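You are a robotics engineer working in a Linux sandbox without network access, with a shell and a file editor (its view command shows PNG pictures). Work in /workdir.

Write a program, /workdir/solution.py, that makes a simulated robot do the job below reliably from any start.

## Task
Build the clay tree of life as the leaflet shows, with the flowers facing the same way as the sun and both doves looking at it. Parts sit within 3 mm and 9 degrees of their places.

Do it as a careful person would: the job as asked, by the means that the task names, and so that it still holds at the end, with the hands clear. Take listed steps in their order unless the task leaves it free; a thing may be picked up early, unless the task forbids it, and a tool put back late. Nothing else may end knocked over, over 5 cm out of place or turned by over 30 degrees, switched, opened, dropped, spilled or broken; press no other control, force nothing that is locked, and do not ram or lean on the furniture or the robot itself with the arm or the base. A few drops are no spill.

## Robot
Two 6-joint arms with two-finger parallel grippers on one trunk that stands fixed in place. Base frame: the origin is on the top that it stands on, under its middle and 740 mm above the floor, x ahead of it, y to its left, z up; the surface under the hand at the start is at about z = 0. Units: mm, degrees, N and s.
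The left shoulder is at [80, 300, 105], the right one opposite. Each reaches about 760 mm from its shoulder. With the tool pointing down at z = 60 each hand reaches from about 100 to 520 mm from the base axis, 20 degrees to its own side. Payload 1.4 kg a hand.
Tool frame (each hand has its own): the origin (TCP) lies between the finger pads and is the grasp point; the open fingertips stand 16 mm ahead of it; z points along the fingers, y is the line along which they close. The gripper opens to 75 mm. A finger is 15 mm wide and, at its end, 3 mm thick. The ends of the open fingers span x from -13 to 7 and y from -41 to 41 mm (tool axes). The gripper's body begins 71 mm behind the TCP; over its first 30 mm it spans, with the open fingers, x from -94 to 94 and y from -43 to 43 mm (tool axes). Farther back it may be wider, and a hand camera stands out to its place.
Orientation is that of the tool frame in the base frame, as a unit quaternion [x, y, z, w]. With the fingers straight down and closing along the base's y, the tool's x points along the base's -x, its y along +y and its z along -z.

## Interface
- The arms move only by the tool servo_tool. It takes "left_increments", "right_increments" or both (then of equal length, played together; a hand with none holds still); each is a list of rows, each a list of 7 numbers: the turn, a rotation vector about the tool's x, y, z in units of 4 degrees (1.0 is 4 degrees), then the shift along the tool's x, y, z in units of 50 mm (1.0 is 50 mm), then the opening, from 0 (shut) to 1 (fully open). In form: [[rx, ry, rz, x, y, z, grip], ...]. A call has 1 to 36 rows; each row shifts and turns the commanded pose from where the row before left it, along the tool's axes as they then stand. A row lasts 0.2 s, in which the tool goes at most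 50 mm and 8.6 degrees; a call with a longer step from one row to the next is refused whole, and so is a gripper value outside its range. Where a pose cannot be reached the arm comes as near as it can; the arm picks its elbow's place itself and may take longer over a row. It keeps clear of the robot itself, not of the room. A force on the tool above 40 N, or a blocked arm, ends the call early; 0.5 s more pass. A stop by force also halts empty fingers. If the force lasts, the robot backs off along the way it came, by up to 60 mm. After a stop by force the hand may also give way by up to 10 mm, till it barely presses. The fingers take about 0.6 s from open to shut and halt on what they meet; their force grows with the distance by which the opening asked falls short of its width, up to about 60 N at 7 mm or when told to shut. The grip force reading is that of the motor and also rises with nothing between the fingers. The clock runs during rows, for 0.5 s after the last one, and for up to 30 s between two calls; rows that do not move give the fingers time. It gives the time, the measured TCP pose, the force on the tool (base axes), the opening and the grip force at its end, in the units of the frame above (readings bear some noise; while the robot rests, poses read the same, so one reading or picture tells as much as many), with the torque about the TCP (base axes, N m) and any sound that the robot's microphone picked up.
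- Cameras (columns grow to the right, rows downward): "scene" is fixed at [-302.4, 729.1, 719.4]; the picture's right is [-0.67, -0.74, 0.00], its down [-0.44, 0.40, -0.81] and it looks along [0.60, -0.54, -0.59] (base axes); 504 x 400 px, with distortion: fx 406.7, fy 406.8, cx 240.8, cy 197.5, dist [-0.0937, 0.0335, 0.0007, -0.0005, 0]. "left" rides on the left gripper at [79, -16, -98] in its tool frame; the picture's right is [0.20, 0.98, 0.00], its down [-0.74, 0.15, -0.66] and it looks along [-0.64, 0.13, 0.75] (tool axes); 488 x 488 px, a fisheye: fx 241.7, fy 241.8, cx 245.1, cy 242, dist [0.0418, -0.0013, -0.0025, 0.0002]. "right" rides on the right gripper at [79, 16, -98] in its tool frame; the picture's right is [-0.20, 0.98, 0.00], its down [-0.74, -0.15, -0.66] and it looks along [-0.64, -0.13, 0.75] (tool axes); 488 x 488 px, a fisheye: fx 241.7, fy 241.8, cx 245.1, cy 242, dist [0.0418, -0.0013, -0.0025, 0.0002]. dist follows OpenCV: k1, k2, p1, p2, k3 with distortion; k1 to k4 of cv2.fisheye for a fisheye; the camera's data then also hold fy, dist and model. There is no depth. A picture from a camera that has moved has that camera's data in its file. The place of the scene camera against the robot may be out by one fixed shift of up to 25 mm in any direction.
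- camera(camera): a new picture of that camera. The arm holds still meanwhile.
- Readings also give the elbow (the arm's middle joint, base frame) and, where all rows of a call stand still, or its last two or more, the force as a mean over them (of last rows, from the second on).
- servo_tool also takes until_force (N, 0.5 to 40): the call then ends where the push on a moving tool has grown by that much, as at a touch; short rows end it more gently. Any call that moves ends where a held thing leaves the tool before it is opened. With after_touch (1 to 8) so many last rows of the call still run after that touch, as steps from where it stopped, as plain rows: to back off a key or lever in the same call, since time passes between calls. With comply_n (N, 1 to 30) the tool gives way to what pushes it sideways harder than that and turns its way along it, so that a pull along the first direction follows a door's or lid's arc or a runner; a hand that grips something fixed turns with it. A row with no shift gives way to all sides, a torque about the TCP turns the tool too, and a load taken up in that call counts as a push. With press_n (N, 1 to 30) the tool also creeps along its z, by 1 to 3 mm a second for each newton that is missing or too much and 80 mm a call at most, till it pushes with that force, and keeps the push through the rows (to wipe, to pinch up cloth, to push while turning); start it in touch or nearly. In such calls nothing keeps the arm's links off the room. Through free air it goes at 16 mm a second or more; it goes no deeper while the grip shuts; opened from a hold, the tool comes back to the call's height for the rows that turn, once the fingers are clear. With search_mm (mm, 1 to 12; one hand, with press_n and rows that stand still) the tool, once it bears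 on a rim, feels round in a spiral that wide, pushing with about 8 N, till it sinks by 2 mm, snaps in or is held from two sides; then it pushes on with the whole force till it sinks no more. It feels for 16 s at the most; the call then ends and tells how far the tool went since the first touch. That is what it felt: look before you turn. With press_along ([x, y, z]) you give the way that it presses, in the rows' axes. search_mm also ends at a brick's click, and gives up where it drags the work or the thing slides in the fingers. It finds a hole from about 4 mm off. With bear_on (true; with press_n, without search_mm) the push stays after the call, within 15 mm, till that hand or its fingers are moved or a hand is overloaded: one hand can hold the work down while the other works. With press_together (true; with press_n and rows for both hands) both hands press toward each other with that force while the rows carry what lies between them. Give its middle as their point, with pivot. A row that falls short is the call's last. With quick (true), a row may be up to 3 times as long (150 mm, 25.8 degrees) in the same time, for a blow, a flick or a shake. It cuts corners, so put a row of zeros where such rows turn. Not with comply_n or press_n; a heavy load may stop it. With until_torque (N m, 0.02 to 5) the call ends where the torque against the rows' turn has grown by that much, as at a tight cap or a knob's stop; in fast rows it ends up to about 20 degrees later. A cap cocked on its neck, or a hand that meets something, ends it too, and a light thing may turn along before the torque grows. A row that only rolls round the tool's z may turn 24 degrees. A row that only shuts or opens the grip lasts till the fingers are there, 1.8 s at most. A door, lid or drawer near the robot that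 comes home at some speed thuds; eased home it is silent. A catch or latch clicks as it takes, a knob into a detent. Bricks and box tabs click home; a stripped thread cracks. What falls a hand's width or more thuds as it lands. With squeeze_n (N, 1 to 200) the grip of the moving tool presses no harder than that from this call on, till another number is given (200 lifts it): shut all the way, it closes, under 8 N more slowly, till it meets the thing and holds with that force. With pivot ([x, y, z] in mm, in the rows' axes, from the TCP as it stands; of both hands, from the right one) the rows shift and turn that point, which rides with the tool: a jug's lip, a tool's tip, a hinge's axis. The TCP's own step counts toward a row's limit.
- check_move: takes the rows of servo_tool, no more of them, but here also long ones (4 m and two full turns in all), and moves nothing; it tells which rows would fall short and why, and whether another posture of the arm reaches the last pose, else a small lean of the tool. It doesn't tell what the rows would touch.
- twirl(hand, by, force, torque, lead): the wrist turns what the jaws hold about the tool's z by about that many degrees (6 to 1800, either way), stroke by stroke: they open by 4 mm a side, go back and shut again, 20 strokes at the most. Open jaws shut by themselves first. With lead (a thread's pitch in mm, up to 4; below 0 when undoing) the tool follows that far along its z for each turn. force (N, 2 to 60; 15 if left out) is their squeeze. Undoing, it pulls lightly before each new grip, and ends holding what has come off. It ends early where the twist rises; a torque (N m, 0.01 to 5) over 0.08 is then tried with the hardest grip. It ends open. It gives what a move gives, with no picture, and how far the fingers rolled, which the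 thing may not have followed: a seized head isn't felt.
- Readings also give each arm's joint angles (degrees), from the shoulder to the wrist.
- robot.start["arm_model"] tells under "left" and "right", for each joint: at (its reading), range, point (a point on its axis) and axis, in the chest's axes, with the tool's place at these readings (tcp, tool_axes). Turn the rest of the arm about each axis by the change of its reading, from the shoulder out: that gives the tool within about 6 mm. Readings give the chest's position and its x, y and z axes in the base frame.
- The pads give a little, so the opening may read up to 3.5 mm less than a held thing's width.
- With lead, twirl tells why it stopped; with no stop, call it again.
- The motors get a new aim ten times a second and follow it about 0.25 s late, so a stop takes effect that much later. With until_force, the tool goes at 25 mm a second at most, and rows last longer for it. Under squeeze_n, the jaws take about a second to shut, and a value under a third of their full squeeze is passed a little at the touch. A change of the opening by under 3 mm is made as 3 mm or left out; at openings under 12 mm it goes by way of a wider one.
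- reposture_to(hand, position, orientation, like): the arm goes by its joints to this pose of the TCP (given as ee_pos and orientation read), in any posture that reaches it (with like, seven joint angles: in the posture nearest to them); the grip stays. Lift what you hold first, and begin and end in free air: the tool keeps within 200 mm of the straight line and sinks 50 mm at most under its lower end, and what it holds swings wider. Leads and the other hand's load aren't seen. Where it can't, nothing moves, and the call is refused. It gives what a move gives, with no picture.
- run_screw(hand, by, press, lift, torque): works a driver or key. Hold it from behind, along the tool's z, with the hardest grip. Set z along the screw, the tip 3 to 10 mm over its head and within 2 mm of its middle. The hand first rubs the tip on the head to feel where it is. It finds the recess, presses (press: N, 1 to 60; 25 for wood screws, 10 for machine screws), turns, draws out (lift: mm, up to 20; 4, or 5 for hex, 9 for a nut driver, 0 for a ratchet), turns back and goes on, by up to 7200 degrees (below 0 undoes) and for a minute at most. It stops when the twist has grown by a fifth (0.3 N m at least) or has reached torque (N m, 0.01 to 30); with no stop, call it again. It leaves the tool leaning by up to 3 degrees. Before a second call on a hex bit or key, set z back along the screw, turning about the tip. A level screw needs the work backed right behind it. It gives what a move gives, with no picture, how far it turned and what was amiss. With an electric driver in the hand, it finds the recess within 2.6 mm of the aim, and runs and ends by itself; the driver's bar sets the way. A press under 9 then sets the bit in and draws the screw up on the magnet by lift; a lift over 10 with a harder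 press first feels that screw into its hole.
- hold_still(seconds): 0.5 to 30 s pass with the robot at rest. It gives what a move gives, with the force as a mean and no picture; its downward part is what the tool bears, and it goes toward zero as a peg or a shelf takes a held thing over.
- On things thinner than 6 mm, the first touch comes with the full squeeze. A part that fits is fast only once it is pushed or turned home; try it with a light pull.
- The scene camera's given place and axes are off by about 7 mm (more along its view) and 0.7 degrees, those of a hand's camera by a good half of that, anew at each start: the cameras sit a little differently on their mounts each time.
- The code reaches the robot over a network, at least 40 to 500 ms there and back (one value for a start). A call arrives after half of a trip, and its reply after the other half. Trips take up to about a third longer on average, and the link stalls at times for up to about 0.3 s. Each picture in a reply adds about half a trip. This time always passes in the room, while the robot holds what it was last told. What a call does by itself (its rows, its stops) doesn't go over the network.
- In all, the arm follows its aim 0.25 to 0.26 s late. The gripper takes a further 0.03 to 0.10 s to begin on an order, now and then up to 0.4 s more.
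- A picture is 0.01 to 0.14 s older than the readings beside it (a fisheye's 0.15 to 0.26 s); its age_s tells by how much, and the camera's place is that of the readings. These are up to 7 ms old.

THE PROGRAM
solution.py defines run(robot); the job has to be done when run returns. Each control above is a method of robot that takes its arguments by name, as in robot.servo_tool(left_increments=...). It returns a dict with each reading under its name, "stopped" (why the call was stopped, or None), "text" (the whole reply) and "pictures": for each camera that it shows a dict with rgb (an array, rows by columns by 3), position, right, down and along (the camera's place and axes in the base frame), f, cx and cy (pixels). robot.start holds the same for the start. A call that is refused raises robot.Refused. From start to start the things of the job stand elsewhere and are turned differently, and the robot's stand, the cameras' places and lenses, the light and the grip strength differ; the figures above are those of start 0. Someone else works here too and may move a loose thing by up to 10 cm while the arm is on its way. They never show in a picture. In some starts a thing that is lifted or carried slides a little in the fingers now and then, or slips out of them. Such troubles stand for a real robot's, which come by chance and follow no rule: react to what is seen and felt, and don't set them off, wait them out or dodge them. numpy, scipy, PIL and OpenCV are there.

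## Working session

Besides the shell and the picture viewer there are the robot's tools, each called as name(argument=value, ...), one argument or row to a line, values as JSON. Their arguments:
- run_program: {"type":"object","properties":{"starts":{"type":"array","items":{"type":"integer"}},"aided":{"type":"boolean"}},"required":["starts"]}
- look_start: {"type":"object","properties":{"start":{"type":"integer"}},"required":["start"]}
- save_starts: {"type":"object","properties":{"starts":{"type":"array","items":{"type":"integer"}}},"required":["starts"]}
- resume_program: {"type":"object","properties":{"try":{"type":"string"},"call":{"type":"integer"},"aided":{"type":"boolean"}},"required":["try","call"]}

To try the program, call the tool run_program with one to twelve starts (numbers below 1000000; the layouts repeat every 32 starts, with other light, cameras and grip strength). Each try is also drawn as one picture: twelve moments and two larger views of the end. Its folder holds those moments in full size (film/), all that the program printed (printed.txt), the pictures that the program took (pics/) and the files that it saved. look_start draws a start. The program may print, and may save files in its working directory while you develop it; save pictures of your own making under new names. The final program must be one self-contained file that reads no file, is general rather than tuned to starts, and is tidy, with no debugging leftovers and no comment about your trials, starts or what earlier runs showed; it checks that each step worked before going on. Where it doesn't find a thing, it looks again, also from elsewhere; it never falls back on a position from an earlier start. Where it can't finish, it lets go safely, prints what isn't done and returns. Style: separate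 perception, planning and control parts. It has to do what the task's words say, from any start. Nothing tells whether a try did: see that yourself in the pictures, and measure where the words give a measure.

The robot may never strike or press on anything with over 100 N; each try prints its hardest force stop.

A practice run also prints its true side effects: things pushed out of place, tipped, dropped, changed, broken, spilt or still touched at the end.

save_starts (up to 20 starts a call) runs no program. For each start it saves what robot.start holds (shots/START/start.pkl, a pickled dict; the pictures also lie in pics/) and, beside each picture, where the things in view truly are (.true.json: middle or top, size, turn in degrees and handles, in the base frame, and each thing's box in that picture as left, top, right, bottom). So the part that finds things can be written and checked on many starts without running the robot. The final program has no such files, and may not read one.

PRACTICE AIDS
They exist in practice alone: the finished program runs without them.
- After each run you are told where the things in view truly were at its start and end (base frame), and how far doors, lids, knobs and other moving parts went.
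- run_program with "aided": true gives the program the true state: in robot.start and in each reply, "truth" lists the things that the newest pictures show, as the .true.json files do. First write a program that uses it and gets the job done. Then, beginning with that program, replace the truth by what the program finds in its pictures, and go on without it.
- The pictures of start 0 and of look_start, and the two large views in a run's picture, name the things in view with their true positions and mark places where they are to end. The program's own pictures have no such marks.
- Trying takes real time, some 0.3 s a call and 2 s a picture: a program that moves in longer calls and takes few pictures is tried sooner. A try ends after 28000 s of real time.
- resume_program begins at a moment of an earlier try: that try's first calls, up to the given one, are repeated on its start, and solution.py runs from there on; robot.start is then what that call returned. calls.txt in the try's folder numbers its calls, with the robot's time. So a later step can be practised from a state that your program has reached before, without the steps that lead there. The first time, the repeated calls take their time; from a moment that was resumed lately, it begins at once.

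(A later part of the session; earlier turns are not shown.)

```bash
cd /workdir && sed -n 1,330p src/f_control.py
```

```text
# ======================================================================
# Control
# ======================================================================

class Trouble(Exception):
    """A step didn't go as meant."""


class Blocked(Trouble):
    """The arm could not get to a pose."""


class Lost(Trouble):
    """A part is not where it was taken to be."""


class Slipped(Exception):
    """The held part has left the fingers."""


def tool_reading(reply, side):
    return pose(reply[side + '_ee_pos'], Rotation.from_quat(reply[side + '_orientation']).as_matrix())


class Arm:
    """Moves one arm. `command` is the pose that it is told; soft joints let it fall behind on contact."""
    SQUEEZE = 45

    def __init__(self, robot, side, belief, planner):
        self.robot, self.side, self.belief, self.planner = robot, side, belief, planner
        self.opening, self.gripped = 75.0, 0.0
        self._note(robot.start)
        self.command = self.reading

    def _note(self, reply):
        self.reading, self.width = tool_reading(reply, self.side), reply[self.side + '_grip_width']
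        self.belief.read(self.side, self.reading)

    def play(self, poses, stride=20.0, rests=1, **options):
        """Commands a series of poses. Returns False if one of them was out of reach."""
        rows, grip = [], self.opening / 75
        for goal in poses:
            mm, degrees = gap_between(self.command, goal)
            for left in range(int(max(mm / stride, degrees / min(6, stride))) + 1, 0, -1):
                step = twist_between(self.command, goal) / left
                rows.append([*(np.degrees(step[3:]) / 4).tolist(), *(step[:3] / 50).tolist(), grip])
                self.command = nudge(self.command, step)
        rows += [[0.0] * 6 + [grip]] * rests
        for first in range(0, len(rows), 36):
            reply = self.robot.servo_tool(**{self.side + '_increments': rows[first:first + 36]}, **options)
            self._note(self.robot.hold_still(seconds=1) if reply['stopped'] else reply)
            if self.width < min(self.gripped - 5, 0.6 * self.gripped):
                self.command, self.gripped = self.reading, 0.0
                raise Slipped('a part has slipped out of the fingers')
            if reply['stopped'] or 'out of reach' in reply['text']:
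                self.command = self.reading
                if reply['stopped']:
                    raise Blocked('the arm was stopped')
                return False
        return True

    def steer(self, tool, stride=2.0, **options):
        """Commands a true pose, whether or not the tool can follow."""
        return self.play([self.belief.reading_for(self.side, tool)], stride, **options)

    def press(self, tool, point, newtons):
        """Commands a true pose together with a push straight down at a point of the tool."""
        reading = self.belief.reading_for(self.side, tool)
        return self.play([self.belief.arms[self.side].loaded(reading, point, np.array([0, 0, -newtons]))], 1.5)

    def reach(self, tool, within=2.0, stride=10.0, **options):
        """Goes straight to a true pose through free air."""
        for _ in range(4):
            self.command = self.reading
            if not self.steer(tool, stride, rests=2, **options):
                raise Blocked('a pose is out of reach')
            mm, degrees = gap_between(self.belief.pose(self.side), tool)
            if mm < within and degrees < within:
                return
        if mm > 6:
            raise Blocked('the arm fell short')

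    def travel(self, tool):
        """Goes to a true pose round whatever is in the way."""
        for slack in (0.03, 0.08, 0.16):
            route = self.planner.route(self.side, tool, max(self.width, self.opening), slack)
            if route is None:
                raise Blocked('there is no clear way')
            self.command = self.reading
            if self.play(route, 30, rests=2) and np.all(np.less(gap_between(self.reading, route[-1]), (25, 10))):
                return
        raise Blocked('the arm fell short')

    def rise(self, height, stride=6.0):
        self.command = self.reading
        self.play([shift(z=height) @ self.reading], stride, rests=2)

    def open(self, width):
        self.opening, self.gripped = float(width), 0.0
        self.play([], rests=3)

    def shut(self):
        self.opening = 0.0
        self.play([], rests=7, squeeze_n=self.SQUEEZE)
        self.gripped = self.width

    def park(self):
        rest = self.planner.rest(self.side)
        if gap_between(self.belief.pose(self.side), rest)[0] > 30:
            self.travel(rest)


class Scout:
    """Takes pictures and moves the cameras to where they are needed."""

    def __init__(self, robot, arms, planner):
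        self.robot, self.arms, self.planner, self.belief = robot, arms, planner, planner.belief
        self.eyes = Eyes(self.belief)
        for side, arm in arms.items():
            self.eyes.absorb(side, robot.start['pictures'][side], arm.width)

    def snap(self, arm, focus=()):
        data = self.robot.camera(camera=arm.side)['pictures'][arm.side]
        return self.eyes.absorb(arm.side, data, arm.width, focus)

    def look(self, arm, *focus):
        """Takes a picture and follows up parts that have been moved. Tells whether those in focus show."""
        for name in self.snap(arm, focus):
            if self.belief.parent[name] is None:
                self.eyes.find(name, self.belief.kind[name], self.belief.pose(name)[:2, 3], 130)
        return all(name in self.eyes.fits for name in focus)

    def tour(self, arm, poses):
        """Stops at those of the poses that the arm can get to."""
        for tool in poses:
            if self.planner.is_clear(arm.side, tool):
                with suppress(Blocked):
                    arm.travel(tool)
                    yield

    def survey(self):
        """Sweeps the table until every part has been seen from two places."""
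        for first, last in ((0, 4), (4, 6), (6, 8), (8, 10)):
            for side, arm in self.arms.items():
                if side in self.eyes.unsure_sides():
                    for other in self.arms.values():
                        if other is not arm:
                            other.park()
                    for _ in self.tour(arm, self.planner.lookouts(side)[first:last]):
                        self.snap(arm)
                        self.eyes.discover()
        self.eyes.keep_best()
        self.eyes.square_apples()
        if not self.belief.only('foot'):
            raise Trouble('the foot was not found')

    def search(self, arm, point):
        """Looks round a point where a part has fallen, and then over the whole table if need be."""
        self.eyes.upset = True
        self.eyes.doubt('left' if point[1] > 0 else 'right')
        for _ in self.tour(arm, self.planner.viewpoints(arm.side, np.array([*point, 20]), 6)):
            self.snap(arm)
            self.eyes.discover()
            if not self.eyes.unsure_sides():
                break
        self.survey()

    def seek(self, arm, name):
        """Looks for a standing part from other places. Tells whether it was found."""
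        kind, last = self.belief.kind[name], self.belief.pose(name)
        return any(self.look(arm, name) or self.eyes.find(name, kind, last[:2, 3], 200)
                   for _ in self.tour(arm, self.planner.viewpoints(arm.side, transform(last, kind.middle), 5)))

    def inspect(self, arm):
        """Looks the tree over. Gives the parts that are missing from it."""
        foot = self.belief.only('foot')
        parts = self.belief.borne_by(foot)
        self.eyes.votes.update(dict.fromkeys(parts, 0))
        for _ in self.tour(arm, self.planner.viewpoints(arm.side, transform(self.belief.pose(foot), (0, 0, 120)), 3)):
            self.snap(arm)
        return [name for name in parts if self.eyes.votes[name] < -1]


class Carrier:
    """Takes one part with one arm and sets it into a place.

    A path is a function that gives the part's pose for a height of its tip above the first touch.
    """
    ROCKING = spread(0.2, (0.8, 0.8, 1))

    def __init__(self, arm, scout, plan):
        self.arm, self.scout, self.plan, self.belief, self.planner = arm, scout, plan, arm.belief, arm.planner
        self.name, self.kind, self.origin = plan.name, self.belief.kind[plan.name], self.belief.pose(plan.name)

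    def holding(self):
        return self.belief.held_by(self.arm.side) == self.name

    def pick(self):
        arm, name, grip = self.arm, self.name, self.plan.grip
        planned = self.belief.pose(name)
        arm.opening = opening_for(grip)
        arm.travel(shift(z=40) @ planned @ self.plan.hold)
        for height in (20, 0, 0):
            seen = self.scout.look(arm, name) or (not height and name in self.scout.eyes.hidden)
            if not seen or max(gap_between(planned, self.belief.pose(name))) > 10:
                arm.rise(max(0, (planned @ self.plan.hold)[2, 3] + 40 - self.belief.pose(arm.side)[2, 3]))
                raise Lost(f'the {self.kind.name} was not where it had been')
            goal = shift(z=height) @ self.belief.pose(name) @ self.plan.hold
            if gap_between(self.belief.pose(arm.side), goal)[0] > 1.5:
                arm.reach(goal, 1.5 if height else 1.0, 5)
        arm.shut()
        if abs(arm.width + 1.5 - grip.width) > 4.5:
            arm.open(opening_for(grip))
            arm.rise(40)
            raise Trouble(f'the grip on the {self.kind.name} missed')
        self.scout.snap(arm)
        self.scout.eyes.memorise(name)
        self.belief.take(arm.side, name, grip)
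        arm.rise(32, 4)
        self.watch()

    def watch(self):
        """Looks at the held part and at what is near it."""
        self.scout.look(self.arm, self.name)

    def tool_for(self, part):
        return part @ inverse(self.belief.local[self.name])

    def height(self, path):
        """How far the part's tip is above where path(0) would have it."""
        tip = (0, 0, self.kind.tip)
        return (transform(self.belief.pose(self.name), tip) - transform(path(0), tip))[2]

    def approach(self, place, path, height):
        """Carries the part to its place, which may have been moved meanwhile."""
        holder, foot = self.belief.only(place.holder), self.belief.only('foot')
        for _ in range(4):
            planned = path(height)
            self.arm.travel(self.tool_for(planned))
            self.watch()
            if holder and not {holder, foot} & set(self.scout.eyes.fits):
                self.scout.seek(self.arm, foot)
            elif max(gap_between(planned, path(height))) < 10:
                return
        raise Trouble(f'the place for the {self.kind.name} was not found')

    def line_up(self, path, height, within):
        """Brings the part onto a path, which each picture refines."""
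        for _ in range(3):
            self.arm.reach(self.tool_for(path(height)), within, 6)
            self.watch()
            if gap_between(self.tool_for(path(height)), self.belief.pose(self.arm.side))[0] < within + 0.4:
                return

    def lower(self, path, heights, give):
        """Lowers the part along a path. Tells whether it came to bear on something.

        The first height lies in free air, where the step takes up the joints' friction.
        """
        arm = self.arm
        arm.command = arm.reading
        arm.steer(self.tool_for(path(heights[0])))
        arm.command = arm.reading
        for height in heights[1:]:
            arm.steer(self.tool_for(path(height)), 2.5)
            if self.height(path) > height + give:
                return True
        return False

    def bear(self, path, newtons):
        """Pushes the part down along a path from where it is. Gives the way that it went."""
        height = self.height(path)
        tip = transform(self.belief.local[self.name], (0, 0, self.kind.tip))
        self.arm.press(self.tool_for(path(height)), tip, newtons)
        return height - self.height(path)

    def withdraw(self, path, height):
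        self.arm.steer(self.tool_for(path(height)), 4)

    def watch_touching(self, place):
        """Looks while the part bears on its holder, which rocks a little under it."""
        self.rock(place)
        self.watch()

    def rock(self, place):
        if place.holder:
            holder = self.belief.only(place.holder)
            self.belief.loosen(holder, self.ROCKING if self.belief.parent[holder] else spread((0.5, 0.5, 0.1), (0.1, 0.1, 0.5)))

    def sight_line(self, place):
        """The part's origin and the camera's ray to it, in the frame of its seat."""
        to_seat = inverse(self.planner.seat(place))
        origin, eye = ((to_seat @ self.belief.pose(name))[:3, 3] for name in (self.name, self.arm.side + ' camera'))
        return origin, unit(origin - eye)

    def push_home(self, place, path):
        """Pushes until the part sinks no more, eases off and looks. Gives the way that is left to its seat.

        The way is taken where the line of sight meets the seat's axis; it is endless if the part met nothing.
        """
        newtons, bottom = 4, -place.depth
        while newtons < 9:
            if self.height(path) < bottom - 8:
                return np.inf
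            if self.bear(path, newtons) < 0.6:
                newtons += 2 if self.height(path) > bottom else 4
        self.bear(path, 0.5)
        self.watch_touching(place)
        origin, ray = self.sight_line(place)
        self.rock(place)
        x, y, left = origin - ray * (origin[:2] @ ray[:2]) / (ray[:2] @ ray[:2] + 0.1)
        return left if np.hypot(x, y) < 4 and left > -5 else np.inf

    def feel_rim(self, place, spin, sign):
        """Rests the tip beside its hole, which tells how far it is from the camera."""
        ray = self.sight_line(place)[1]
        beside = 4.5 * sign * unit([-ray[1], ray[0]])
        path = partial(self.planner.poised, place, spin, offset=beside)
        self.line_up(path, 8, 1.2)
        if self.lower(path, np.arange(5, -10, -1.5), 1.5):
            self.bear(path, 2)
            along = np.r_[2.5 * unit(transform(inverse(self.belief.pose(self.name)),
                                               self.belief.pose(self.arm.side + ' camera')[:3, 3])), 0, 0, 0]
            self.belief.loosen(self.name, np.outer(along, along) + spread((0, 0, 2), 0))
            self.watch_touching(place)
            self.belief.touch(self.name, self.belief.only(place.holder), place.local[2, 3] + self.kind.tip + place.depth)
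            self.rock(place)
        self.withdraw(path, 7)
```

```bash
cd /workdir && sed -n 330,600p src/f_control.py; cat tmp/dev.py; cat build.sh
```

```text
        self.withdraw(path, 7)

    def dip(self, place, spin, corner, farther):
        """Lowers the leaning peg, so that one corner dips into the hole and is drawn to the hole's corner.

        The aim is so much farther from the camera. Gives the upright path that it ends on.
        """
        away = farther * unit(self.sight_line(place)[1][:2])

        def path(aside=-OFFSET, tilt=TILT):
            return partial(self.planner.poised, place, spin, offset=away + aside * corner, tilt=tilt * corner)

        self.line_up(path(), 5.5, 1.2)
        if self.lower(path(), (2.5, 0, -1.2, -2.4, -3.6, -4.8), 1.2):
            self.bear(path(), 3)
            caught, sank, aside = max(self.height(path()) - 2.5, -4.5), 0, -OFFSET
            while self.height(path()) > caught and aside < 10:
                aside += 2.5 * (sank < 0.6)
                sank = self.bear(path(aside), 3)
            self.bear(path(aside / 2, TILT / 2), 3)
        self.bear(path(0, 0), 2)
        return path(0, 0)

    def plug(self, place, spin):
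        """Sets a peg into its hole, so deep that it can be let go. Gives the way that is left."""
        upright = partial(self.planner.poised, place, spin)
        corners = self.planner.corners(self.arm.side, place, spin, self.arm.width)
        self.approach(place, partial(upright, offset=-OFFSET * corners[0], tilt=TILT * corners[0]), 25)
        for attempt, farther in enumerate((0, 0, 2.5, -2.5, 0, 4.5, -4.5, 0)):
            with suppress(Blocked):
                if not farther and (attempt or self.belief.tip_doubt(self.name) > 1.6):
                    self.feel_rim(place, spin, (-1) ** attempt)
                left = self.push_home(place, self.dip(place, spin, corners[attempt % len(corners)], farther))
                if left < min(4 + attempt, 7):
                    return left
            self.withdraw(upright, 7)
        raise Trouble(f'the {self.kind.name} would not go in')

    def thread(self, place, spin):
        """Slides the part down the post. Gives the way that is left."""
        centred = partial(self.planner.poised, place, spin)
        self.approach(place, centred, 28)
        for attempt in range(16):
            spiral = min(0.9 * np.sqrt(attempt // 2), 2.4) * np.array([np.cos(2.4 * attempt), np.sin(2.4 * attempt)])
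            aimed = partial(centred, offset=spiral)
            self.line_up(aimed, 5, 0.8)
            if not self.lower(aimed, (2, -1, -3, -5, -8), 2.0) or self.bear(aimed, 3) + self.bear(aimed, 3) > 3:
                break
            self.withdraw(aimed, 6)
        else:
            raise Trouble(f'the {self.kind.name} would not go onto the post')
        for _ in range(5):
            while self.height(centred) > 5 - place.depth:
                self.watch()
                height = self.height(centred)
                if self.lower(centred, np.linspace(height - 1.5, max(height - 48, 2 - place.depth), 6), 3.0):
                    break
            left = self.push_home(place, centred)
            if left < 4:
                return left
            self.withdraw(centred, self.height(centred) + 4)
        self.withdraw(centred, 12)
        raise Trouble(f'the {self.kind.name} sticks on the post')

    def release(self, place, spin, left):
        """Lets the part go and lifts the hand off it. Tells whether it sits right."""
        arm, local = self.arm, place.local @ turn(z=0 if self.kind.period else spin)
        arm.open(opening_for(self.plan.grip))
        self.belief.put(self.name, None, self.belief.only(place.holder), local,
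                        spread((0.4, 0.4, max(0.6, left)), (1, 1, 2)))
        arm.rise(30, 5)
        if not (self.scout.look(arm, self.name) or self.find_again()):
            self.belief.forget(self.name)
            raise Lost(f'the {self.kind.name} did not stay in its place')
        mm, degrees = gap_between(local, self.belief.local[self.name])
        return mm < 2.5 and degrees < 7

    def find_again(self):
        """Looks at the part that has been let go from farther off, allowing for more play."""
        self.belief.loosen(self.name, self.belief.jolt(self.name))
        middle = transform(self.belief.pose(self.name), self.kind.middle)
        return any(self.scout.look(self.arm, self.name)
                   for _ in self.scout.tour(self.arm, self.planner.viewpoints(self.arm.side, middle, 3)))

    def set_in(self, place):
        """Sets the held part into its place; one that doesn't sit right is taken out and set in anew."""
        for spin in (self.plan.spin, 0, 0):
            if not self.holding():
                self.pick()
            try:
                left = (self.plug if self.kind.stem else self.thread)(place, spin)
            except Slipped:
                x, y, left = self.sight_line(place)[0]
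                if np.hypot(x, y) > 6 or left > place.depth + 6:
                    raise
                left = 3
            if self.release(place, spin, left):
                return True
        return False

    def set_down(self, place, spin):
        """Lowers the part until it stands."""
        path = partial(self.planner.poised, place, spin)
        self.approach(place, path, 12)
        self.lower(path, np.arange(8, -place.depth - 6, -2), 2.0)

    def lay_down(self):
        """Lowers the part where it is, until it rests on something."""
        with suppress(Blocked):
            self.lower(self.plumb(), np.arange(-1, -self.belief.pose(self.name)[2, 3] - 20, -2), 2.0)

    def plumb(self):
        """The path straight up and down from where the part is."""
        start = self.belief.pose(self.name)
        return lambda height: shift(z=height) @ start

    def put_back(self, place=None):
        """Sets the held part on its board, where it came from unless told otherwise; or else lays it down."""
        place = place or home(self.kind, self.origin)
        with suppress(Blocked):
            self.withdraw(self.plumb(), 20)
        for way in [self.plug] * bool(self.kind.stem) + [self.set_down]:
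            with suppress(Trouble):
                way(place, 0)
                at = place.local
                break
        else:
            self.lay_down()
            at = self.belief.pose(self.name)
        self.arm.open(opening_for(self.plan.grip))
        self.belief.put(self.name, None, None, at, spread((1.5, 1.5, 0.4), (0.4, 0.4, 2)))
        self.arm.rise(40, 5)


class Builder:
    """Carries out the leaflet's steps."""

    def __init__(self, robot):
        self.robot, start, sides = robot, robot.start, ('left', 'right')
        self.belief = Belief({side: Kinematics(start, side) for side in sides},
                             {side: inverse(tool_reading(start, side)) @ camera_pose(start['pictures'][side])
                              for side in sides})
        self.planner = Planner(self.belief)
        self.arms = {side: Arm(robot, side, self.belief, self.planner) for side in sides}
        self.scout = Scout(robot, self.arms, self.planner)
        self.busy, self.carrier = self.arms['right'], None

    def assign(self, plan):
        """Has the other arm make way for the one that is to carry out a plan."""
        self.busy = self.arms[plan.side]
        for arm in self.arms.values():
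            if arm is not self.busy:
                arm.park()
        self.carrier = Carrier(self.busy, self.scout, plan)
        return self.carrier

    def fill(self, place):
        """Fetches a part and sets it into its place, by another grip if one fails."""
        kind = KINDS[place.kind]
        for _ in range(8):
            plan = self.planner.choose(place, self.belief.laid_out(kind))
            try:
                if plan is None:
                    self.restock(kind)
                elif self.attempt(self.assign(plan), place):
                    return
            except Slipped:
                self.follow_fall()
        raise Trouble(f'all tries with the {place.kind} failed')

    def follow_fall(self):
        """Looks for the part that has left the fingers."""
        name = self.belief.held_by(self.busy.side)
        below = self.belief.pose(name)[:2, 3]
        self.belief.forget(name)
        self.busy.rise(40)
        self.scout.search(self.busy, below)

    def restock(self, kind):
        """Looks for a missing part, or stands one that can't be brought to its place back on its board."""
        names = self.belief.laid_out(kind)
        if not names:
            self.scout.survey()
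            if not self.belief.laid_out(kind):
                raise Trouble(f'no {kind.name} was found')
            return
        option = None if kind.stem else next(filter(None, map(self.planner.restore, names)), None)
        if option is None:
            raise Trouble(f'no {kind.name} can be brought to its place')
        plan, place = option
        carrier = self.assign(plan)
        with suppress(Trouble):
            carrier.pick()
        if carrier.holding():
            carrier.put_back(place)
        if max(gap_between(self.belief.pose(plan.name), place.local)) > 10:
            self.planner.shun(plan.side, carrier.origin @ plan.hold)
        spot = self.belief.pose(plan.name)[:2, 3]
        self.belief.forget(plan.name)
        self.scout.search(self.busy, spot)

    def attempt(self, carrier, place):
        """One go at filling a place. If it fails, the hand is freed and made ready for another."""
        plan, origin = carrier.plan, carrier.origin
        try:
            carrier.pick()
            sits_right = carrier.set_in(place)
        except Trouble as trouble:
            if carrier.holding():
                self.planner.shun(plan.side, self.planner.seat(place) @ turn(z=plan.spin) @ plan.hold)
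                carrier.put_back()
                return False
            self.planner.shun(plan.side, origin @ plan.hold)
            if plan.name not in self.belief.borne_by(self.belief.only('foot')):
                if isinstance(trouble, Lost):
                    self.scout.eyes.doubt('left' if origin[1, 3] > 0 else 'right')
                    self.scout.survey()
                return False
            sits_right = False
        if not sits_right:
            print(f'The {place.kind} may not sit quite right.')
        return True

    def build(self):
        todo = leaflet()
        try:
            self.scout.survey()
            self.planner.note_table()
            while todo:
                self.fill(todo[0])
                del todo[0]
            missing = self.scout.inspect(self.busy)
            if missing:
                print('Not seen on the tree:', ', '.join(missing))
        except (Trouble, Slipped, self.robot.Refused) as trouble:
            print(f'Stopped, since {trouble}. Not done:', ', '.join(place.kind for place in todo))
        finally:
            self.stand_down()

    def stand_down(self):
        """Sets down what is still held and takes the hands clear."""
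        with suppress(Trouble, Slipped, self.robot.Refused):
            if self.carrier and self.carrier.holding():
                self.carrier.put_back()
        for arm in self.arms.values():
            with suppress(Trouble, Slipped, self.robot.Refused):
                arm.park()


def run(robot):
    Builder(robot).build()
import sys,pickle,time,json,glob,os
for f in sorted(glob.glob('/workdir/src/*.py')): exec(compile(open(f).read(),f,'exec'))
np.set_printoptions(precision=2,suppress=True,linewidth=170)
def rd(r,s): return pose(r[s+'_ee_pos'],Rotation.from_quat(r[s+'_orientation']).as_matrix())
def overlay(eyes,sc=2,gam=0.8):
    names,d=eyes.draw(eyes.belief); p=eyes.picture
    im=cv2.resize((255*(p.rgb[:,:,::-1]/255)**gam).astype(np.uint8),None,fx=sc,fy=sc,interpolation=cv2.INTER_CUBIC)
    for i,n in enumerate(names):
        c=d.contour(i,1.5 if sc>2 else 2.5)
        for q in p.pixels(transform(d.local[i],c.points)): cv2.circle(im,tuple(np.int32(((q+.5)*sc-.5)*16)),10 if sc<4 else 16,(0,255,0) if n in eyes.fits else (255,0,255),-1,cv2.LINE_AA,4)
    return im[::-1,::-1]
def grid(ims,c,f='/workdir/tmp/o.png'):
    while len(ims)%c: ims.append(ims[0]*0)
    cv2.imwrite(f,np.vstack([np.hstack(ims[i:i+c]) for i in range(0,len(ims),c)]))
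def short(n): return ''.join(w[:2] for w in n.split())
def restore(run,i):
    S,side,data,width,focus=pickle.load(open(f'/workdir/runs/{run}/looks/{i:03d}.pkl','rb'))
    s=int(run.split('start')[1]); f=f'/workdir/runs/{run}/start.pkl'
    st=pickle.load(open(f if os.path.exists(f) else f'/workdir/shots/{s}/start.pkl','rb'))
    arms={k:Kinematics(st,k) for k in('left','right')}
    B=Belief(arms,{k:np.eye(4) for k in arms}); B.__dict__.update(S['belief']); B.kind={n:KINDS[k] for n,k in S['kind'].items()}; B._frames={}
    E=Eyes(B); E.__dict__.update(S['eyes'])
    for n,v in S.get('imprints',{}).items(): E.imprints[n]=object.__new__(Imprint); vars(E.imprints[n]).update(v)
    return B,E,side,data,width,focus
def zoom(E,point,r=30,sc=8,raw=False):
    p=E.picture; names,d=E.draw(E.belief); c=np.int32(p.project(np.array(point,float))); c=np.clip(c,r,487-r)
    im=cv2.resize((255*(p.rgb[c[1]-r:c[1]+r,c[0]-r:c[0]+r,::-1]/255)**.8).astype(np.uint8),None,fx=sc,fy=sc,interpolation=cv2.INTER_CUBIC)
    if not raw:
      for i,n in enumerate(names):
        ct=d.contour(i,1.0); px=p.pixels(transform(d.local[i],ct.points))
        if not len(px): continue
        off,sure,_=match_contour(p,ct,px,2)
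        for q,o,w in zip(px,off,sure): cv2.circle(im,tuple(np.int32(((q-c+r+.5)*sc-.5)*16)),18,(0,255,0) if abs(o)<.9 and w>.3 else (0,0,255) if w>.3 else (0,0,0),-1,cv2.LINE_AA,4)
    return im[::-1,::-1].copy()
#!/bin/bash
# build.sh [STEPS|final|None] [RUN CALL]
cd /workdir
cat src/*.py > solution.py
if [ "$1" != final ]; then echo "STEPS = ${1:-None}; DROP = ${DROP:-None}; FELL = ${FELL:-None}" >> solution.py
python - "$2" "$3" >> solution.py <<'P'
import sys,pickle,zlib,base64
r,c=sys.argv[1:]
if r:
    print('RESUME =',repr(base64.b64encode(zlib.compress(pickle.dumps((pickle.load(open(f'runs/{r}/start.pkl','rb')),pickle.load(open(f'runs/{r}/state_{c}.pkl','rb')),int(c)))))))
else: print('RESUME = None')
P
cat tmp/hooks.py >> solution.py; fi
python -m py_compile solution.py && wc -l solution.py
```

```bash
cd /workdir && cat tmp/hooks.py && grep -nE "FILL|TROUBLE|PLACED" runs/035_start60/log.txt | cut -c1-200 && awk '$1>=440 && $1<=490' runs/035_start60/log.txt | cut -c1-260
```

```text
# ---- development hooks ----
import pickle, time, traceback, os
np.set_printoptions(precision=1, suppress=True, linewidth=200)
_LOG = open('log.txt', 'w', buffering=1)
_N = {'look': 0, 'call': 0, 'time': 0, 'place': None, 'b': None}
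def say(*a, loud=False):
    print(_N['call'], *a, file=_LOG)
    if loud: print(*a)
def _v(a, d=1): return ','.join(f'{x:.{d}f}' for x in a)
def _short(n): return ''.join(w[:2] for w in n.split())
def _overlay(eyes, sc=2):
    names, d = eyes.draw(eyes.belief); p = eyes.picture
    im = cv2.resize((255*(p.rgb[:, :, ::-1]/255)**0.8).astype(np.uint8), None, fx=sc, fy=sc, interpolation=cv2.INTER_CUBIC)
    for i, n in enumerate(names):
        c = d.contour(i, 2.5)
        for q in p.pixels(transform(d.local[i], c.points)): cv2.circle(im, tuple(np.int32(((q+.5)*sc-.5)*16)), 10, (0, 255, 0) if n in eyes.fits else (255, 0, 255), -1, cv2.LINE_AA, 4)
    return im[::-1, ::-1]
class _Robot:
    def __init__(s, r): s.r = r; s.start = r.start
    def __getattr__(s, k):
        f = getattr(s.r, k)
        if k == 'Refused': return f
        def g(*a, **kw):
            if k == 'servo_tool' and _N.get('drop') is not None:
                key = next(x for x in kw if x.endswith('increments')); rows = kw[key]
                if _N['drop'] < len(rows):
                    n = _N.pop('drop'); w = min(1, (_N['b'].arms[key[:-11]].width+14)/75)
                    out = f(**{key: rows[:n]+[r[:6]+[w] for r in (rows[n:]+[[0]*7]*3)[:3]]}); _N['call'] += 1
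                    say('NOTE dropped at', out[key[:-10]+'ee_pos'], 'thud' in out['text'], loud=True)
                    s.r.hold_still(seconds=2); out = f(**{key: [[0]*7]*6}); _N['call'] += 2
                    return dict(out, stopped='dropped')
                _N['drop'] -= len(rows)
            out = f(*a, **kw); _N['call'] += 1; _N['time'] = out.get('time', _N['time']); _N['reply'] = out
            if out.get('stopped') or 'out of reach' in out['text'] or 'thud' in out['text'] or 'sound' in out['text']:
                say('REPLY', out.get('stopped'), [l for l in out['text'].split('\n') if not l.startswith(('left_', 'right_', 'time', 'chest'))])
            return out
        return g
def _state(b):
    if b is None: return None
    return dict(belief={k: v for k, v in vars(b.belief).items() if k not in ('arms', 'kind', '_frames')}, kind={n: k.name for n, k in b.belief.kind.items()},
                imprints={n: vars(i) for n, i in _N['eyes'].imprints.items() if b.belief.parent[n] in b.arms}, eyes={k: v for k, v in vars(_N['eyes']).items() if k not in ('belief', 'picture', 'fits', 'imprints')}, planner={k: v for k, v in vars(b.planner).items() if k != 'belief'},
                arms={s: a.opening for s, a in b.arms.items()})
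def _wrap(cls, name, before=None, after=None):
    f = getattr(cls, name)
    def g(self, *a, **k):
        if before: before(self, *a, **k)
        try: out = f(self, *a, **k)
        except Trouble as t:
            if not getattr(t, 'said', 0): say('TROUBLE in', name, t, loud=True); t.said = 1
            raise
        if after: after(self, out, *a, **k)
        return out
    setattr(cls, name, g)
def _pre_absorb(e, side, data, width, focus=()):
    _N['eyes'] = e; _N['look'] += 1; os.makedirs('looks', exist_ok=True)
    pickle.dump((_state(_N['b']), side, data, width, focus), open(f"looks/{_N['look']:03d}.pkl", 'wb')); _N['t0'] = time.process_time()
def _post_absorb(e, out, side, data, width, focus=()):
    say('look', _N['look'], side[0], *(['absent', out] if out else []), ' '.join(f"{_short(n)}:{100*f.edges:.0f}/{100*f.paint:.0f}" for n, f in e.fits.items() if not focus or n in focus or (_N['place'] and e.belief.kind.get(n) is KINDS.get(_N['place'].holder))), _rel(side), _truth(e, focus))
    cv2.imwrite(f"looks/{_N['look']:03d}.jpg", _overlay(e))
def _truth(e, focus):
    things = (_N.get('reply') or {}).get('truth'); b = e.belief; out = []
    if isinstance(things, dict): things = things.get('things')
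    if not things or not focus or not _N['place']: return ''
    for n in (focus[0], b.only(_N['place'].holder)):
        if n in b.kind:
            pts = b.kind[n].loose.points; c = transform(b.pose(n), (pts.min(0)+pts.max(0))/2)
            t = min(things, key=lambda t: np.linalg.norm(t.get('centre', [1e4]*3)-c)+50*(b.kind[n].name.split()[-1] not in t['name']))
            out.append(f"T[{_short(n)} {_v(t['centre']-c)} tilt {t['tilt']}/{lean(b.pose(n)):.1f} yaw {wrap(t['yaw']-heading(b.pose(n)), 90):.1f}]")
    return ' '.join(out)
def _rel(side):
    if _N['b'] is None: return ''
    b, place = _N['b'].belief, _N['place']; n = b.held_by(side)
    if not n or place is None: return ''
    k = b.kind[n]; r = inverse(b.pose(b.only(place.holder)) @ place.local) @ b.pose(n); tip = transform(r, (0, 0, k.tip)) - (0, 0, k.tip + place.depth)
    if np.linalg.norm(tip[:2]) > 40: return f'inhand {_v(b.local[n][:3, 3])}'
    return f'tip {_v(tip)} lean {_v(np.degrees(r[:2, 2]))} yaw {wrap(heading(r), 90):.1f} inhand {_v(b.local[n][:3, 3])} sd {b.tip_doubt(n):.1f}'
def _post_play(arm, out, poses, *a, **k):
    r = _N['reply']; s = arm.side
    say('  ', s[0], *([] if 'tip' in _rel(s) and len(poses) == 1 else [len(poses), _v(arm.belief.pose(s)[:3, 3])]), 'lag', _v(arm.command[:3, 3]-arm.reading[:3, 3]), 'F', _v(r[s+'_ft_force'], 0), 'w', arm.width, _rel(s).split('inhand')[0])
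def _post_choose(p, plan, *a, **k):
    if plan: h = plan.hold; say('PLAN', plan.name, plan.side, np.round(plan.grip.point), 'yaw %.0f pitch %.0f' % (np.degrees(np.arctan2(-h[0, 1], h[1, 1])), np.degrees(np.arcsin(-h[2, 0]))), 'spin', plan.spin, 'score %.2f' % plan.score)
def _pre_fill(b, place):
    _N['place'] = place; say('FILL', place.kind, place.local[:3, 3], 'time', _N['time'])
    pickle.dump((_state(b), _N['steps'].index(place.local.tobytes()+place.kind.encode())), open(f"state_{_N['call']}.pkl", 'wb'))
def _post_survey(b, out):
    for n in b.belief.kind: say(n, b.belief.pose(n)[:3, 3], round(heading(b.belief.pose(n))), b.eyes.votes[n], *['on'] * (b.belief.parent[n] is not None))
def _post_release(c, out, place, spin, left):
    t = twist_between(place.local, c.belief.local[c.name]); say('PLACED', c.name, t[:3], np.degrees(t[3:]), 'holder', np.degrees(rotvec(c.belief.local[c.belief.only(place.holder)])), '' if out else 'BAD', loud=not out)
_wrap(Eyes, 'absorb', _pre_absorb, _post_absorb)
_wrap(Eyes, 'find', None, lambda e, out, name, *a: out and say('found', name, e.belief.pose(name)[:3, 3], round(heading(e.belief.pose(name))), 'lean %.0f' % lean(e.belief.pose(name)), '%.2f %.2f' % e.fits[name][3:]))
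_wrap(Eyes, '_commit', lambda e, trial, seen, jolted: jolted and say('NOTE jolt', _N.get('cmp'), *[n+' '+_v(twist_between(e.belief.local[n], trial.local[n])*[1, 1, 1, 57, 57, 57]) for n in jolted]))
_wrap(Belief, 'forget', lambda b, name: say('forget', name))
_wrap(Arm, 'play', None, _post_play)
_wrap(Planner, 'choose', None, _post_choose)
_wrap(Builder, 'fill', _pre_fill)
_wrap(Imprint, 'compare', None, lambda s, out, p, d: _N.update(cmp=f'{out[0]} {out[1]:.2f}'))
_wrap(Belief, 'touch', lambda b, n, *a: say('NOTE touch', _rel(b.parent[n])), lambda b, out, n, *a: say('touched', _rel(b.parent[n])))
_wrap(Scout, 'survey', lambda s: say('survey'), _post_survey)
_wrap(Scout, 'inspect', lambda s, a: say('inspect'), lambda s, out, a: say('inspected', {_short(n): s.eyes.votes[n] for n in s.belief.kind}))
_wrap(Carrier, 'release', lambda *a: say('release'), _post_release)
_wrap(Carrier, 'push_home', lambda *a: say('push_home'), lambda c, out, place, path: say('LEFT %.1f' % out, 'origin', _v(c.sight_line(place)[0])))
_wrap(Carrier, 'put_back', lambda c, place=None: (say('NOTE put_back', loud=True), _N.update(keep=_N['place'], place=None)), lambda *a: _N.update(place=_N['keep']))
for _m in ('pick', 'plug', 'thread', 'line_up', 'lower', 'dip', 'feel_rim', 'find_again', 'approach', 'watch'): _wrap(Carrier, _m, lambda *a, _m=_m, **k: _m != 'watch' and say(_m))
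def _arm_drop(c, place, *a):
    done = _N.setdefault('dropped', set()); key = place.local.tobytes()
    if DROP and key not in done and place.holder:
        done.add(key); _N['drop'] = DROP if type(DROP) is int else int(np.random.default_rng().integers(*DROP))
_wrap(Carrier, 'approach', _arm_drop)
_wrap(Scout, 'search', lambda *a: say('NOTE search'))
_wrap(Planner, 'restore', None, lambda p, out, name: say('NOTE restore', name, *([out[0].side, '%.2f' % out[0].score, _v(out[1].local[:3, 3]), _v(out[1].local[:3, 2], 2)] if out else []), loud=True))
_wrap(Scout, 'seek', lambda *a: say('NOTE seek'))
_wrap(Arm, 'travel'); _wrap(Arm, 'reach')
def run(robot):
    t0 = time.time(); rb = _Robot(robot); steps = STEPS
    _N['look'] = 0; _N['steps'] = [p.local.tobytes()+p.kind.encode() for p in leaflet()]
    if RESUME:
        import base64, zlib
        first, (state, step), _N['call'] = pickle.loads(zlib.decompress(base64.b64decode(RESUME)))
        now = rb.start; rb.start = first
    b = _N['b'] = Builder(rb)
    pickle.dump(rb.start, open('start.pkl', 'wb'))
    if RESUME:
        vars(b.belief).update(state['belief']); b.belief.kind = {n: KINDS[k] for n, k in state['kind'].items()}; b.belief._frames = {}
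        vars(b.scout.eyes).update(state['eyes']); vars(b.planner).update(state['planner'])
        for s, a in b.arms.items(): a.opening = state['arms'][s]; a.reading = a.command = b.belief.readings[s]; a.width = now.get(s+'_grip_width', a.opening)
        b.scout.survey = lambda: delattr(b.scout, 'survey'); steps = steps or range(step, len(_N['steps']))
    if steps is not None:
        all_steps = leaflet(); globals()['leaflet'] = lambda: [all_steps[k] for k in steps]
    if FELL:
        b.busy = b.arms['left']; _b = b.build
        def _s(): delattr(b.scout, 'survey'); b.scout.search(b.busy, np.array(FELL))
        b.scout.survey = _s
    if RESUME: Planner.note_table = lambda s: None
    try: b.build()
    except Exception: say(traceback.format_exc()); print(traceback.format_exc().splitlines()[-1])
    print('calls', _N['call'], 'looks', _N['look'], 'real %.0f' % (time.time()-t0), 'cpu %.0f' % time.process_time())
75:36 FILL green bough [ 0.   0.  34.2] time 164.8
141:92 PLACED green bough 1 [-0.3  0.1  0.3] [-0.1  0.2 -0.7] holder [-0.3  0.2  2.6] 
142:92 FILL apple [62.1  0.  32.9] time 292.2
193:133 PLACED apple 1 [-0.  -0.2 -0. ] [ 0.   0.2 -0.2] holder [ 0.1 -0.   0.2] 
194:133 FILL apple [-62.1   0.   32.9] time 393.4
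239:169 PLACED apple 2 [0.1 0.1 0.1] [-0.5 -0.   0.3] holder [ 0.5 -0.2  0.7] 
240:169 FILL pink flower [ 0.  80.1 32.9] time 484.0
295:216 PLACED pink flower 2 [-0.2  0.   0.4] [-2.3 -0.3  0.4] holder [0.  0.  0.8] 
296:216 FILL pink flower [  0.  -80.1  32.9] time 596.3
343:255 PLACED pink flower 1 [-0.  -0.1  0.3] [2.1 0.2 0.2] holder [ 0. -0. -0.] 
344:255 FILL candle [  0.  123.2  33.3] time 687.9
450:342 PLACED candle 2 [0.  0.1 0.3] [-0. -0. -0.] holder [ 0.  -0.3  0. ] 
451:342 FILL candle [   0.  -123.2   33.3] time 867.0
509:390 PLACED candle 1 [-0.2  0.1  0. ] [-0.3  0.3 -0.1] holder [ 0.  -0.2 -0.1] 
510:390 FILL bead [ 0.   0.  60.2] time 976.8
576:445 PLACED bead 2 [ 0.2  0.1 -0. ] [ 0.7  0.5 60. ] holder [0.2 0.4 1.9] 
577:445 FILL teal bough [ 0.   0.  92.2] time 1117.6
646:503 PLACED teal bough 1 [ 0.2 -0.1  0. ] [-0.1  0.1 -0.6] holder [0.3 0.1 8.5] 
647:503 FILL yellow flower [-31.1  52.1  32.9] time 1256.9
696:544 PLACED yellow flower 2 [0.1 0.1 0.9] [-0.3  0.8 -0.8] holder [ 0.2 -0.7 -1.2] 
697:544 FILL yellow flower [-31.1 -52.1  32.9] time 1355.8
746:583 PLACED yellow flower 1 [ 0.2 -0.1  0.3] [ 2.4  0.5 -0.6] holder [ 0.2 -0.3 -0.1] 
747:583 FILL blue flower [31.1 52.1 32.9] time 1440.8
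794:620 PLACED blue flower 2 [-0.1  0.   0.3] [-0.5  0.1  0.9] holder [0.4 0.2 0.2] 
795:620 FILL blue flower [ 31.1 -52.1  32.9] time 1525.6
843:658 PLACED blue flower 1 [-0.1 -0.1  0.1] [ 1.2  0.9 -1.1] holder [ 0.2 -0.1  0.1] 
844:658 FILL bead [  0.    0.  118.2] time 1609.2
895:700 PLACED bead 1 [-0.1 -0.1  0.4] [ -0.4  -1.3 -30. ] holder [-0.1  0.1  8.3] 
896:700 FILL crown [  0.    0.  150.2] time 1722.8
953:746 PLACED crown 1 [ 0.  -0.1 -0.1] [-0.3  0.1 -0.3] holder [ 0.2 -0.1 14. ] 
954:746 FILL dove [ 0.  54.2 32.9] time 1830.8
1003:787 PLACED dove 1 [-0.  -0.2 -1. ] [-1.5  0.2  0.1] holder [ 0.  -0.1 -0.1] 
1004:787 FILL dove [ -0.  -54.2  32.9] time 1926.2
1054:828 PLACED dove 2 [-0.2 -0.2  1.1] [-1.4  0.1 -0.8] holder [ 0.5 -0.2  0.1] 
440    l lag -7.5,3.3,-8.6 F -1,-1,9 w 36.3 tip -0.5,-0.7,-110.5 lean 0.5,0.1 yaw -29.9 
441    l lag -2.5,0.2,-2.0 F -1,2,3 w 36.2 tip 2.1,-0.1,-109.2 lean -0.5,-0.2 yaw -29.7 
442 look 99 l be2:79/97 fo1:79/73 tip 0.2,-0.1,-109.2 lean -0.4,-0.4 yaw -29.8 inhand -11.8,0.4,26.0 sd 0.7 
442 LEFT 0.4 origin 0.2,-0.1,0.6
442 release
443    l 0 202.4,91.2,89.2 lag -2.4,0.1,-1.7 F -0,0,1 w 54.2 tip 0.1,0.0,-109.5 lean -0.4,-0.4 yaw -29.8 
444    l 1 202.7,89.3,118.3 lag 0.2,1.2,1.0 F 0,0,-0 w 54.2 
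445 look 100 l fo1:83/77 be2:95/100  
445 PLACED bead 2 [ 0.2  0.1 -0. ] [ 0.7  0.5 60. ] holder [0.2 0.4 1.9] 
445 FILL teal bough [ 0.   0.  92.2] time 1117.6
445 PLAN teal bough 1 left [31. 52. 27.] yaw -31 pitch 25 spin 0 score -0.11
445 pick
448    l 76 209.0,362.1,82.6 lag 0.1,0.3,-0.4 F 1,-0,-0 w 33.7 
449 look 101 l tebo1:83/90 fo1:81/81  
450    l 1 209.1,362.2,62.6 lag 0.5,-0.9,0.3 F -0,-1,-0 w 33.7 
451 look 102 l tebo1:88/97 fo1:85/86  
452    l 1 209.6,361.6,44.2 lag -0.1,0.2,-1.4 F -0,0,1 w 33.7 
453    l 1 210.2,361.7,42.0 lag -0.4,-0.3,0.5 F 0,0,0 w 33.7 
454 look 103 l tebo1:85/93 fo1:83/80  
455    l 0 210.5,361.2,41.5 lag -0.5,-0.1,0.2 F 1,2,2 w 18.3 
456 look 104 l cr1:86/95 tebo1:82/91 be1:86/98 fo1:83/82 grbo1:71/85 ca2:87/99 pifl2:69/88  
457    l 1 209.9,362.0,72.2 lag 0.4,-0.5,1.8 F 0,-0,-2 w 18.3 
458 look 105 l tebo1:83/92 fo1:86/91 inhand 9.6,-60.7,31.0 
458 thread
458 approach
460    l 50 225.2,153.6,231.6 lag 2.3,-7.7,1.2 F -1,3,-2 w 24.4 tip -4.4,9.1,28.3 lean 1.0,-1.6 yaw -0.9 
461 look 106 l absent ['teal bough 1', 'pink flower 1', 'apple 1'] fo1:63/71 tip -4.4,7.7,28.9 lean 1.0,-1.6 yaw -0.7 inhand 9.6,-60.7,31.0 sd 0.7 
461 line_up
462    l lag -8.8,-7.1,-2.3 F 3,4,2 w 22.7 tip 11.7,8.0,3.4 lean -2.9,-2.2 yaw 1.0 
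463    l lag -1.7,1.3,-0.5 F 2,4,-1 w 22.2 tip 1.7,-1.4,5.4 lean -0.3,0.5 yaw -0.2 
464    l lag -1.1,1.2,-0.4 F 3,4,-2 w 22.1 tip 1.5,-1.3,5.1 lean -0.5,0.2 yaw 0.0 
465    l lag -0.4,0.6,-0.2 F 2,3,-2 w 22.1 tip 0.8,-0.6,4.9 lean -0.4,0.0 yaw 0.1 
466 NOTE jolt [-2  1] 0.28 teal bough 1 0.0,0.0,-0.0,0.0,-0.0,-0.0 foot 1 -9.8,-12.1,0.1,-0.3,-0.2,3.2
466 look 107 l absent ['teal bough 1', 'pink flower 1', 'apple 1'] fo1:65/80 tip 12.3,9.8,4.5 lean -0.2,-0.5 yaw -3.2 inhand 9.6,-60.7,31.0 sd 2.0 
467    l lag 8.1,7.2,-1.3 F 0,1,-1 w 18.1 tip -10.7,-7.7,10.3 lean 3.2,2.4 yaw -0.3 
468    l lag 1.3,2.2,-1.0 F 0,-0,-1 w 18.1 tip -1.7,-2.6,7.0 lean 0.7,0.7 yaw 0.2 
469    l lag 0.2,-0.1,0.7 F 1,-1,0 w 18.1 tip 0.0,0.0,4.3 lean -0.1,-0.0 yaw 0.2 
470 NOTE jolt [0 0] 0.11 teal bough 1 -7.2,4.3,-2.7,3.8,5.7,-3.6 foot 1 -11.5,-9.8,-0.3,0.5,-0.1,3.0
470 look 108 l absent ['candle 1', 'apple 1'] tebo1:69/86 fo1:83/82 tip 5.7,15.3,2.1 lean 6.0,-3.9 yaw -6.9 inhand 18.3,-60.6,29.9 sd 1.1 
471    l lag 0.8,-1.2,0.8 F 0,-1,0 w 18.1 tip -1.4,2.2,3.5 lean 0.0,-0.8 yaw -0.8 
472    l lag -0.6,0.4,-0.1 F 1,0,-2 w 18.1 tip 0.3,-0.5,5.0 lean -0.1,0.1 yaw -0.3 
473 look 109 l tebo1:78/92 fo1:73/74 tip -0.9,-0.3,5.1 lean 0.1,0.1 yaw -0.8 inhand 18.4,-60.5,29.7 sd 0.8 
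473 lower
474    l lag -0.1,-0.3,-0.1 F 0,-1,-1 w 18.1 tip 0.2,0.2,2.1 lean -0.1,0.1 yaw -0.0 
475    l lag -0.2,-0.5,-0.0 F 0,-1,0 w 18.1 tip 0.3,0.3,-1.0 lean -0.1,0.1 yaw -0.0 
476    l lag 0.2,0.3,-0.8 F 0,-2,1 w 18.1 tip -0.0,-0.5,-2.1 lean -0.0,0.2 yaw 0.1 
477    l lag 0.7,0.6,-0.8 F 1,-1,0 w 18.1 tip -0.4,-0.6,-4.2 lean -0.1,0.1 yaw 0.1 
478    l lag -0.0,0.6,-0.4 F 0,-1,0 w 18.1 tip 0.3,-0.6,-7.7 lean -0.1,0.0 yaw 0.1 
479 look 110 l tebo1:78/92 fo1:74/74 tip 0.2,-0.4,-7.8 lean -0.1,0.0 yaw 0.0 inhand 18.5,-60.4,29.6 sd 0.7 
479 lower
480    l lag -0.5,0.4,-0.3 F -0,1,-2 w 18.1 tip 0.6,-0.7,-8.8 lean 0.1,0.2 yaw 0.2 
481    l lag -0.7,-0.3,-0.1 F -1,-1,-1 w 18.1 tip 1.1,-0.1,-18.3 lean 0.1,0.1 yaw 0.5 
482    l lag 0.4,0.4,-0.4 F 2,-0,-0 w 18.1 tip -0.0,-0.8,-27.3 lean -0.1,0.4 yaw 0.3 
483    l lag 0.5,0.4,-0.1 F 0,0,-0 w 18.1 tip -0.1,-0.7,-36.9 lean -0.0,0.3 yaw 0.3 
484    l lag -0.1,-0.1,-0.4 F 0,-0,0 w 18.1 tip 0.5,-0.4,-45.9 lean 0.0,0.3 yaw 0.4 
485    l lag 0.2,0.1,0.6 F -1,-1,0 w 18.1 tip 0.4,-0.5,-56.2 lean -0.1,0.4 yaw 0.4 
486 look 111 l tebo1:77/91 fo1:75/74 tip 0.4,-0.2,-56.3 lean -0.1,0.3 yaw 0.2 inhand 18.5,-60.4,29.6 sd 0.6 
486 lower
487    l lag 0.4,0.3,0.2 F 0,-1,-0 w 18.1 tip -0.3,-0.5,-57.8 lean 0.0,0.3 yaw 0.1 
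488    l lag -0.4,-0.1,-0.7 F 0,-1,1 w 18.1 tip 0.4,-0.0,-60.7 lean -0.0,0.0 yaw -0.0 
489    l lag 0.2,0.5,0.1 F 1,-0,-2 w 18.1 tip -0.3,-0.3,-65.1 lean -0.0,-0.2 yaw -0.1 
490    l lag -0.2,0.3,-0.3 F 0,-1,0 w 18.1 tip 0.3,-0.3,-68.4 lean -0.1,-0.1 yaw 0.0 
```

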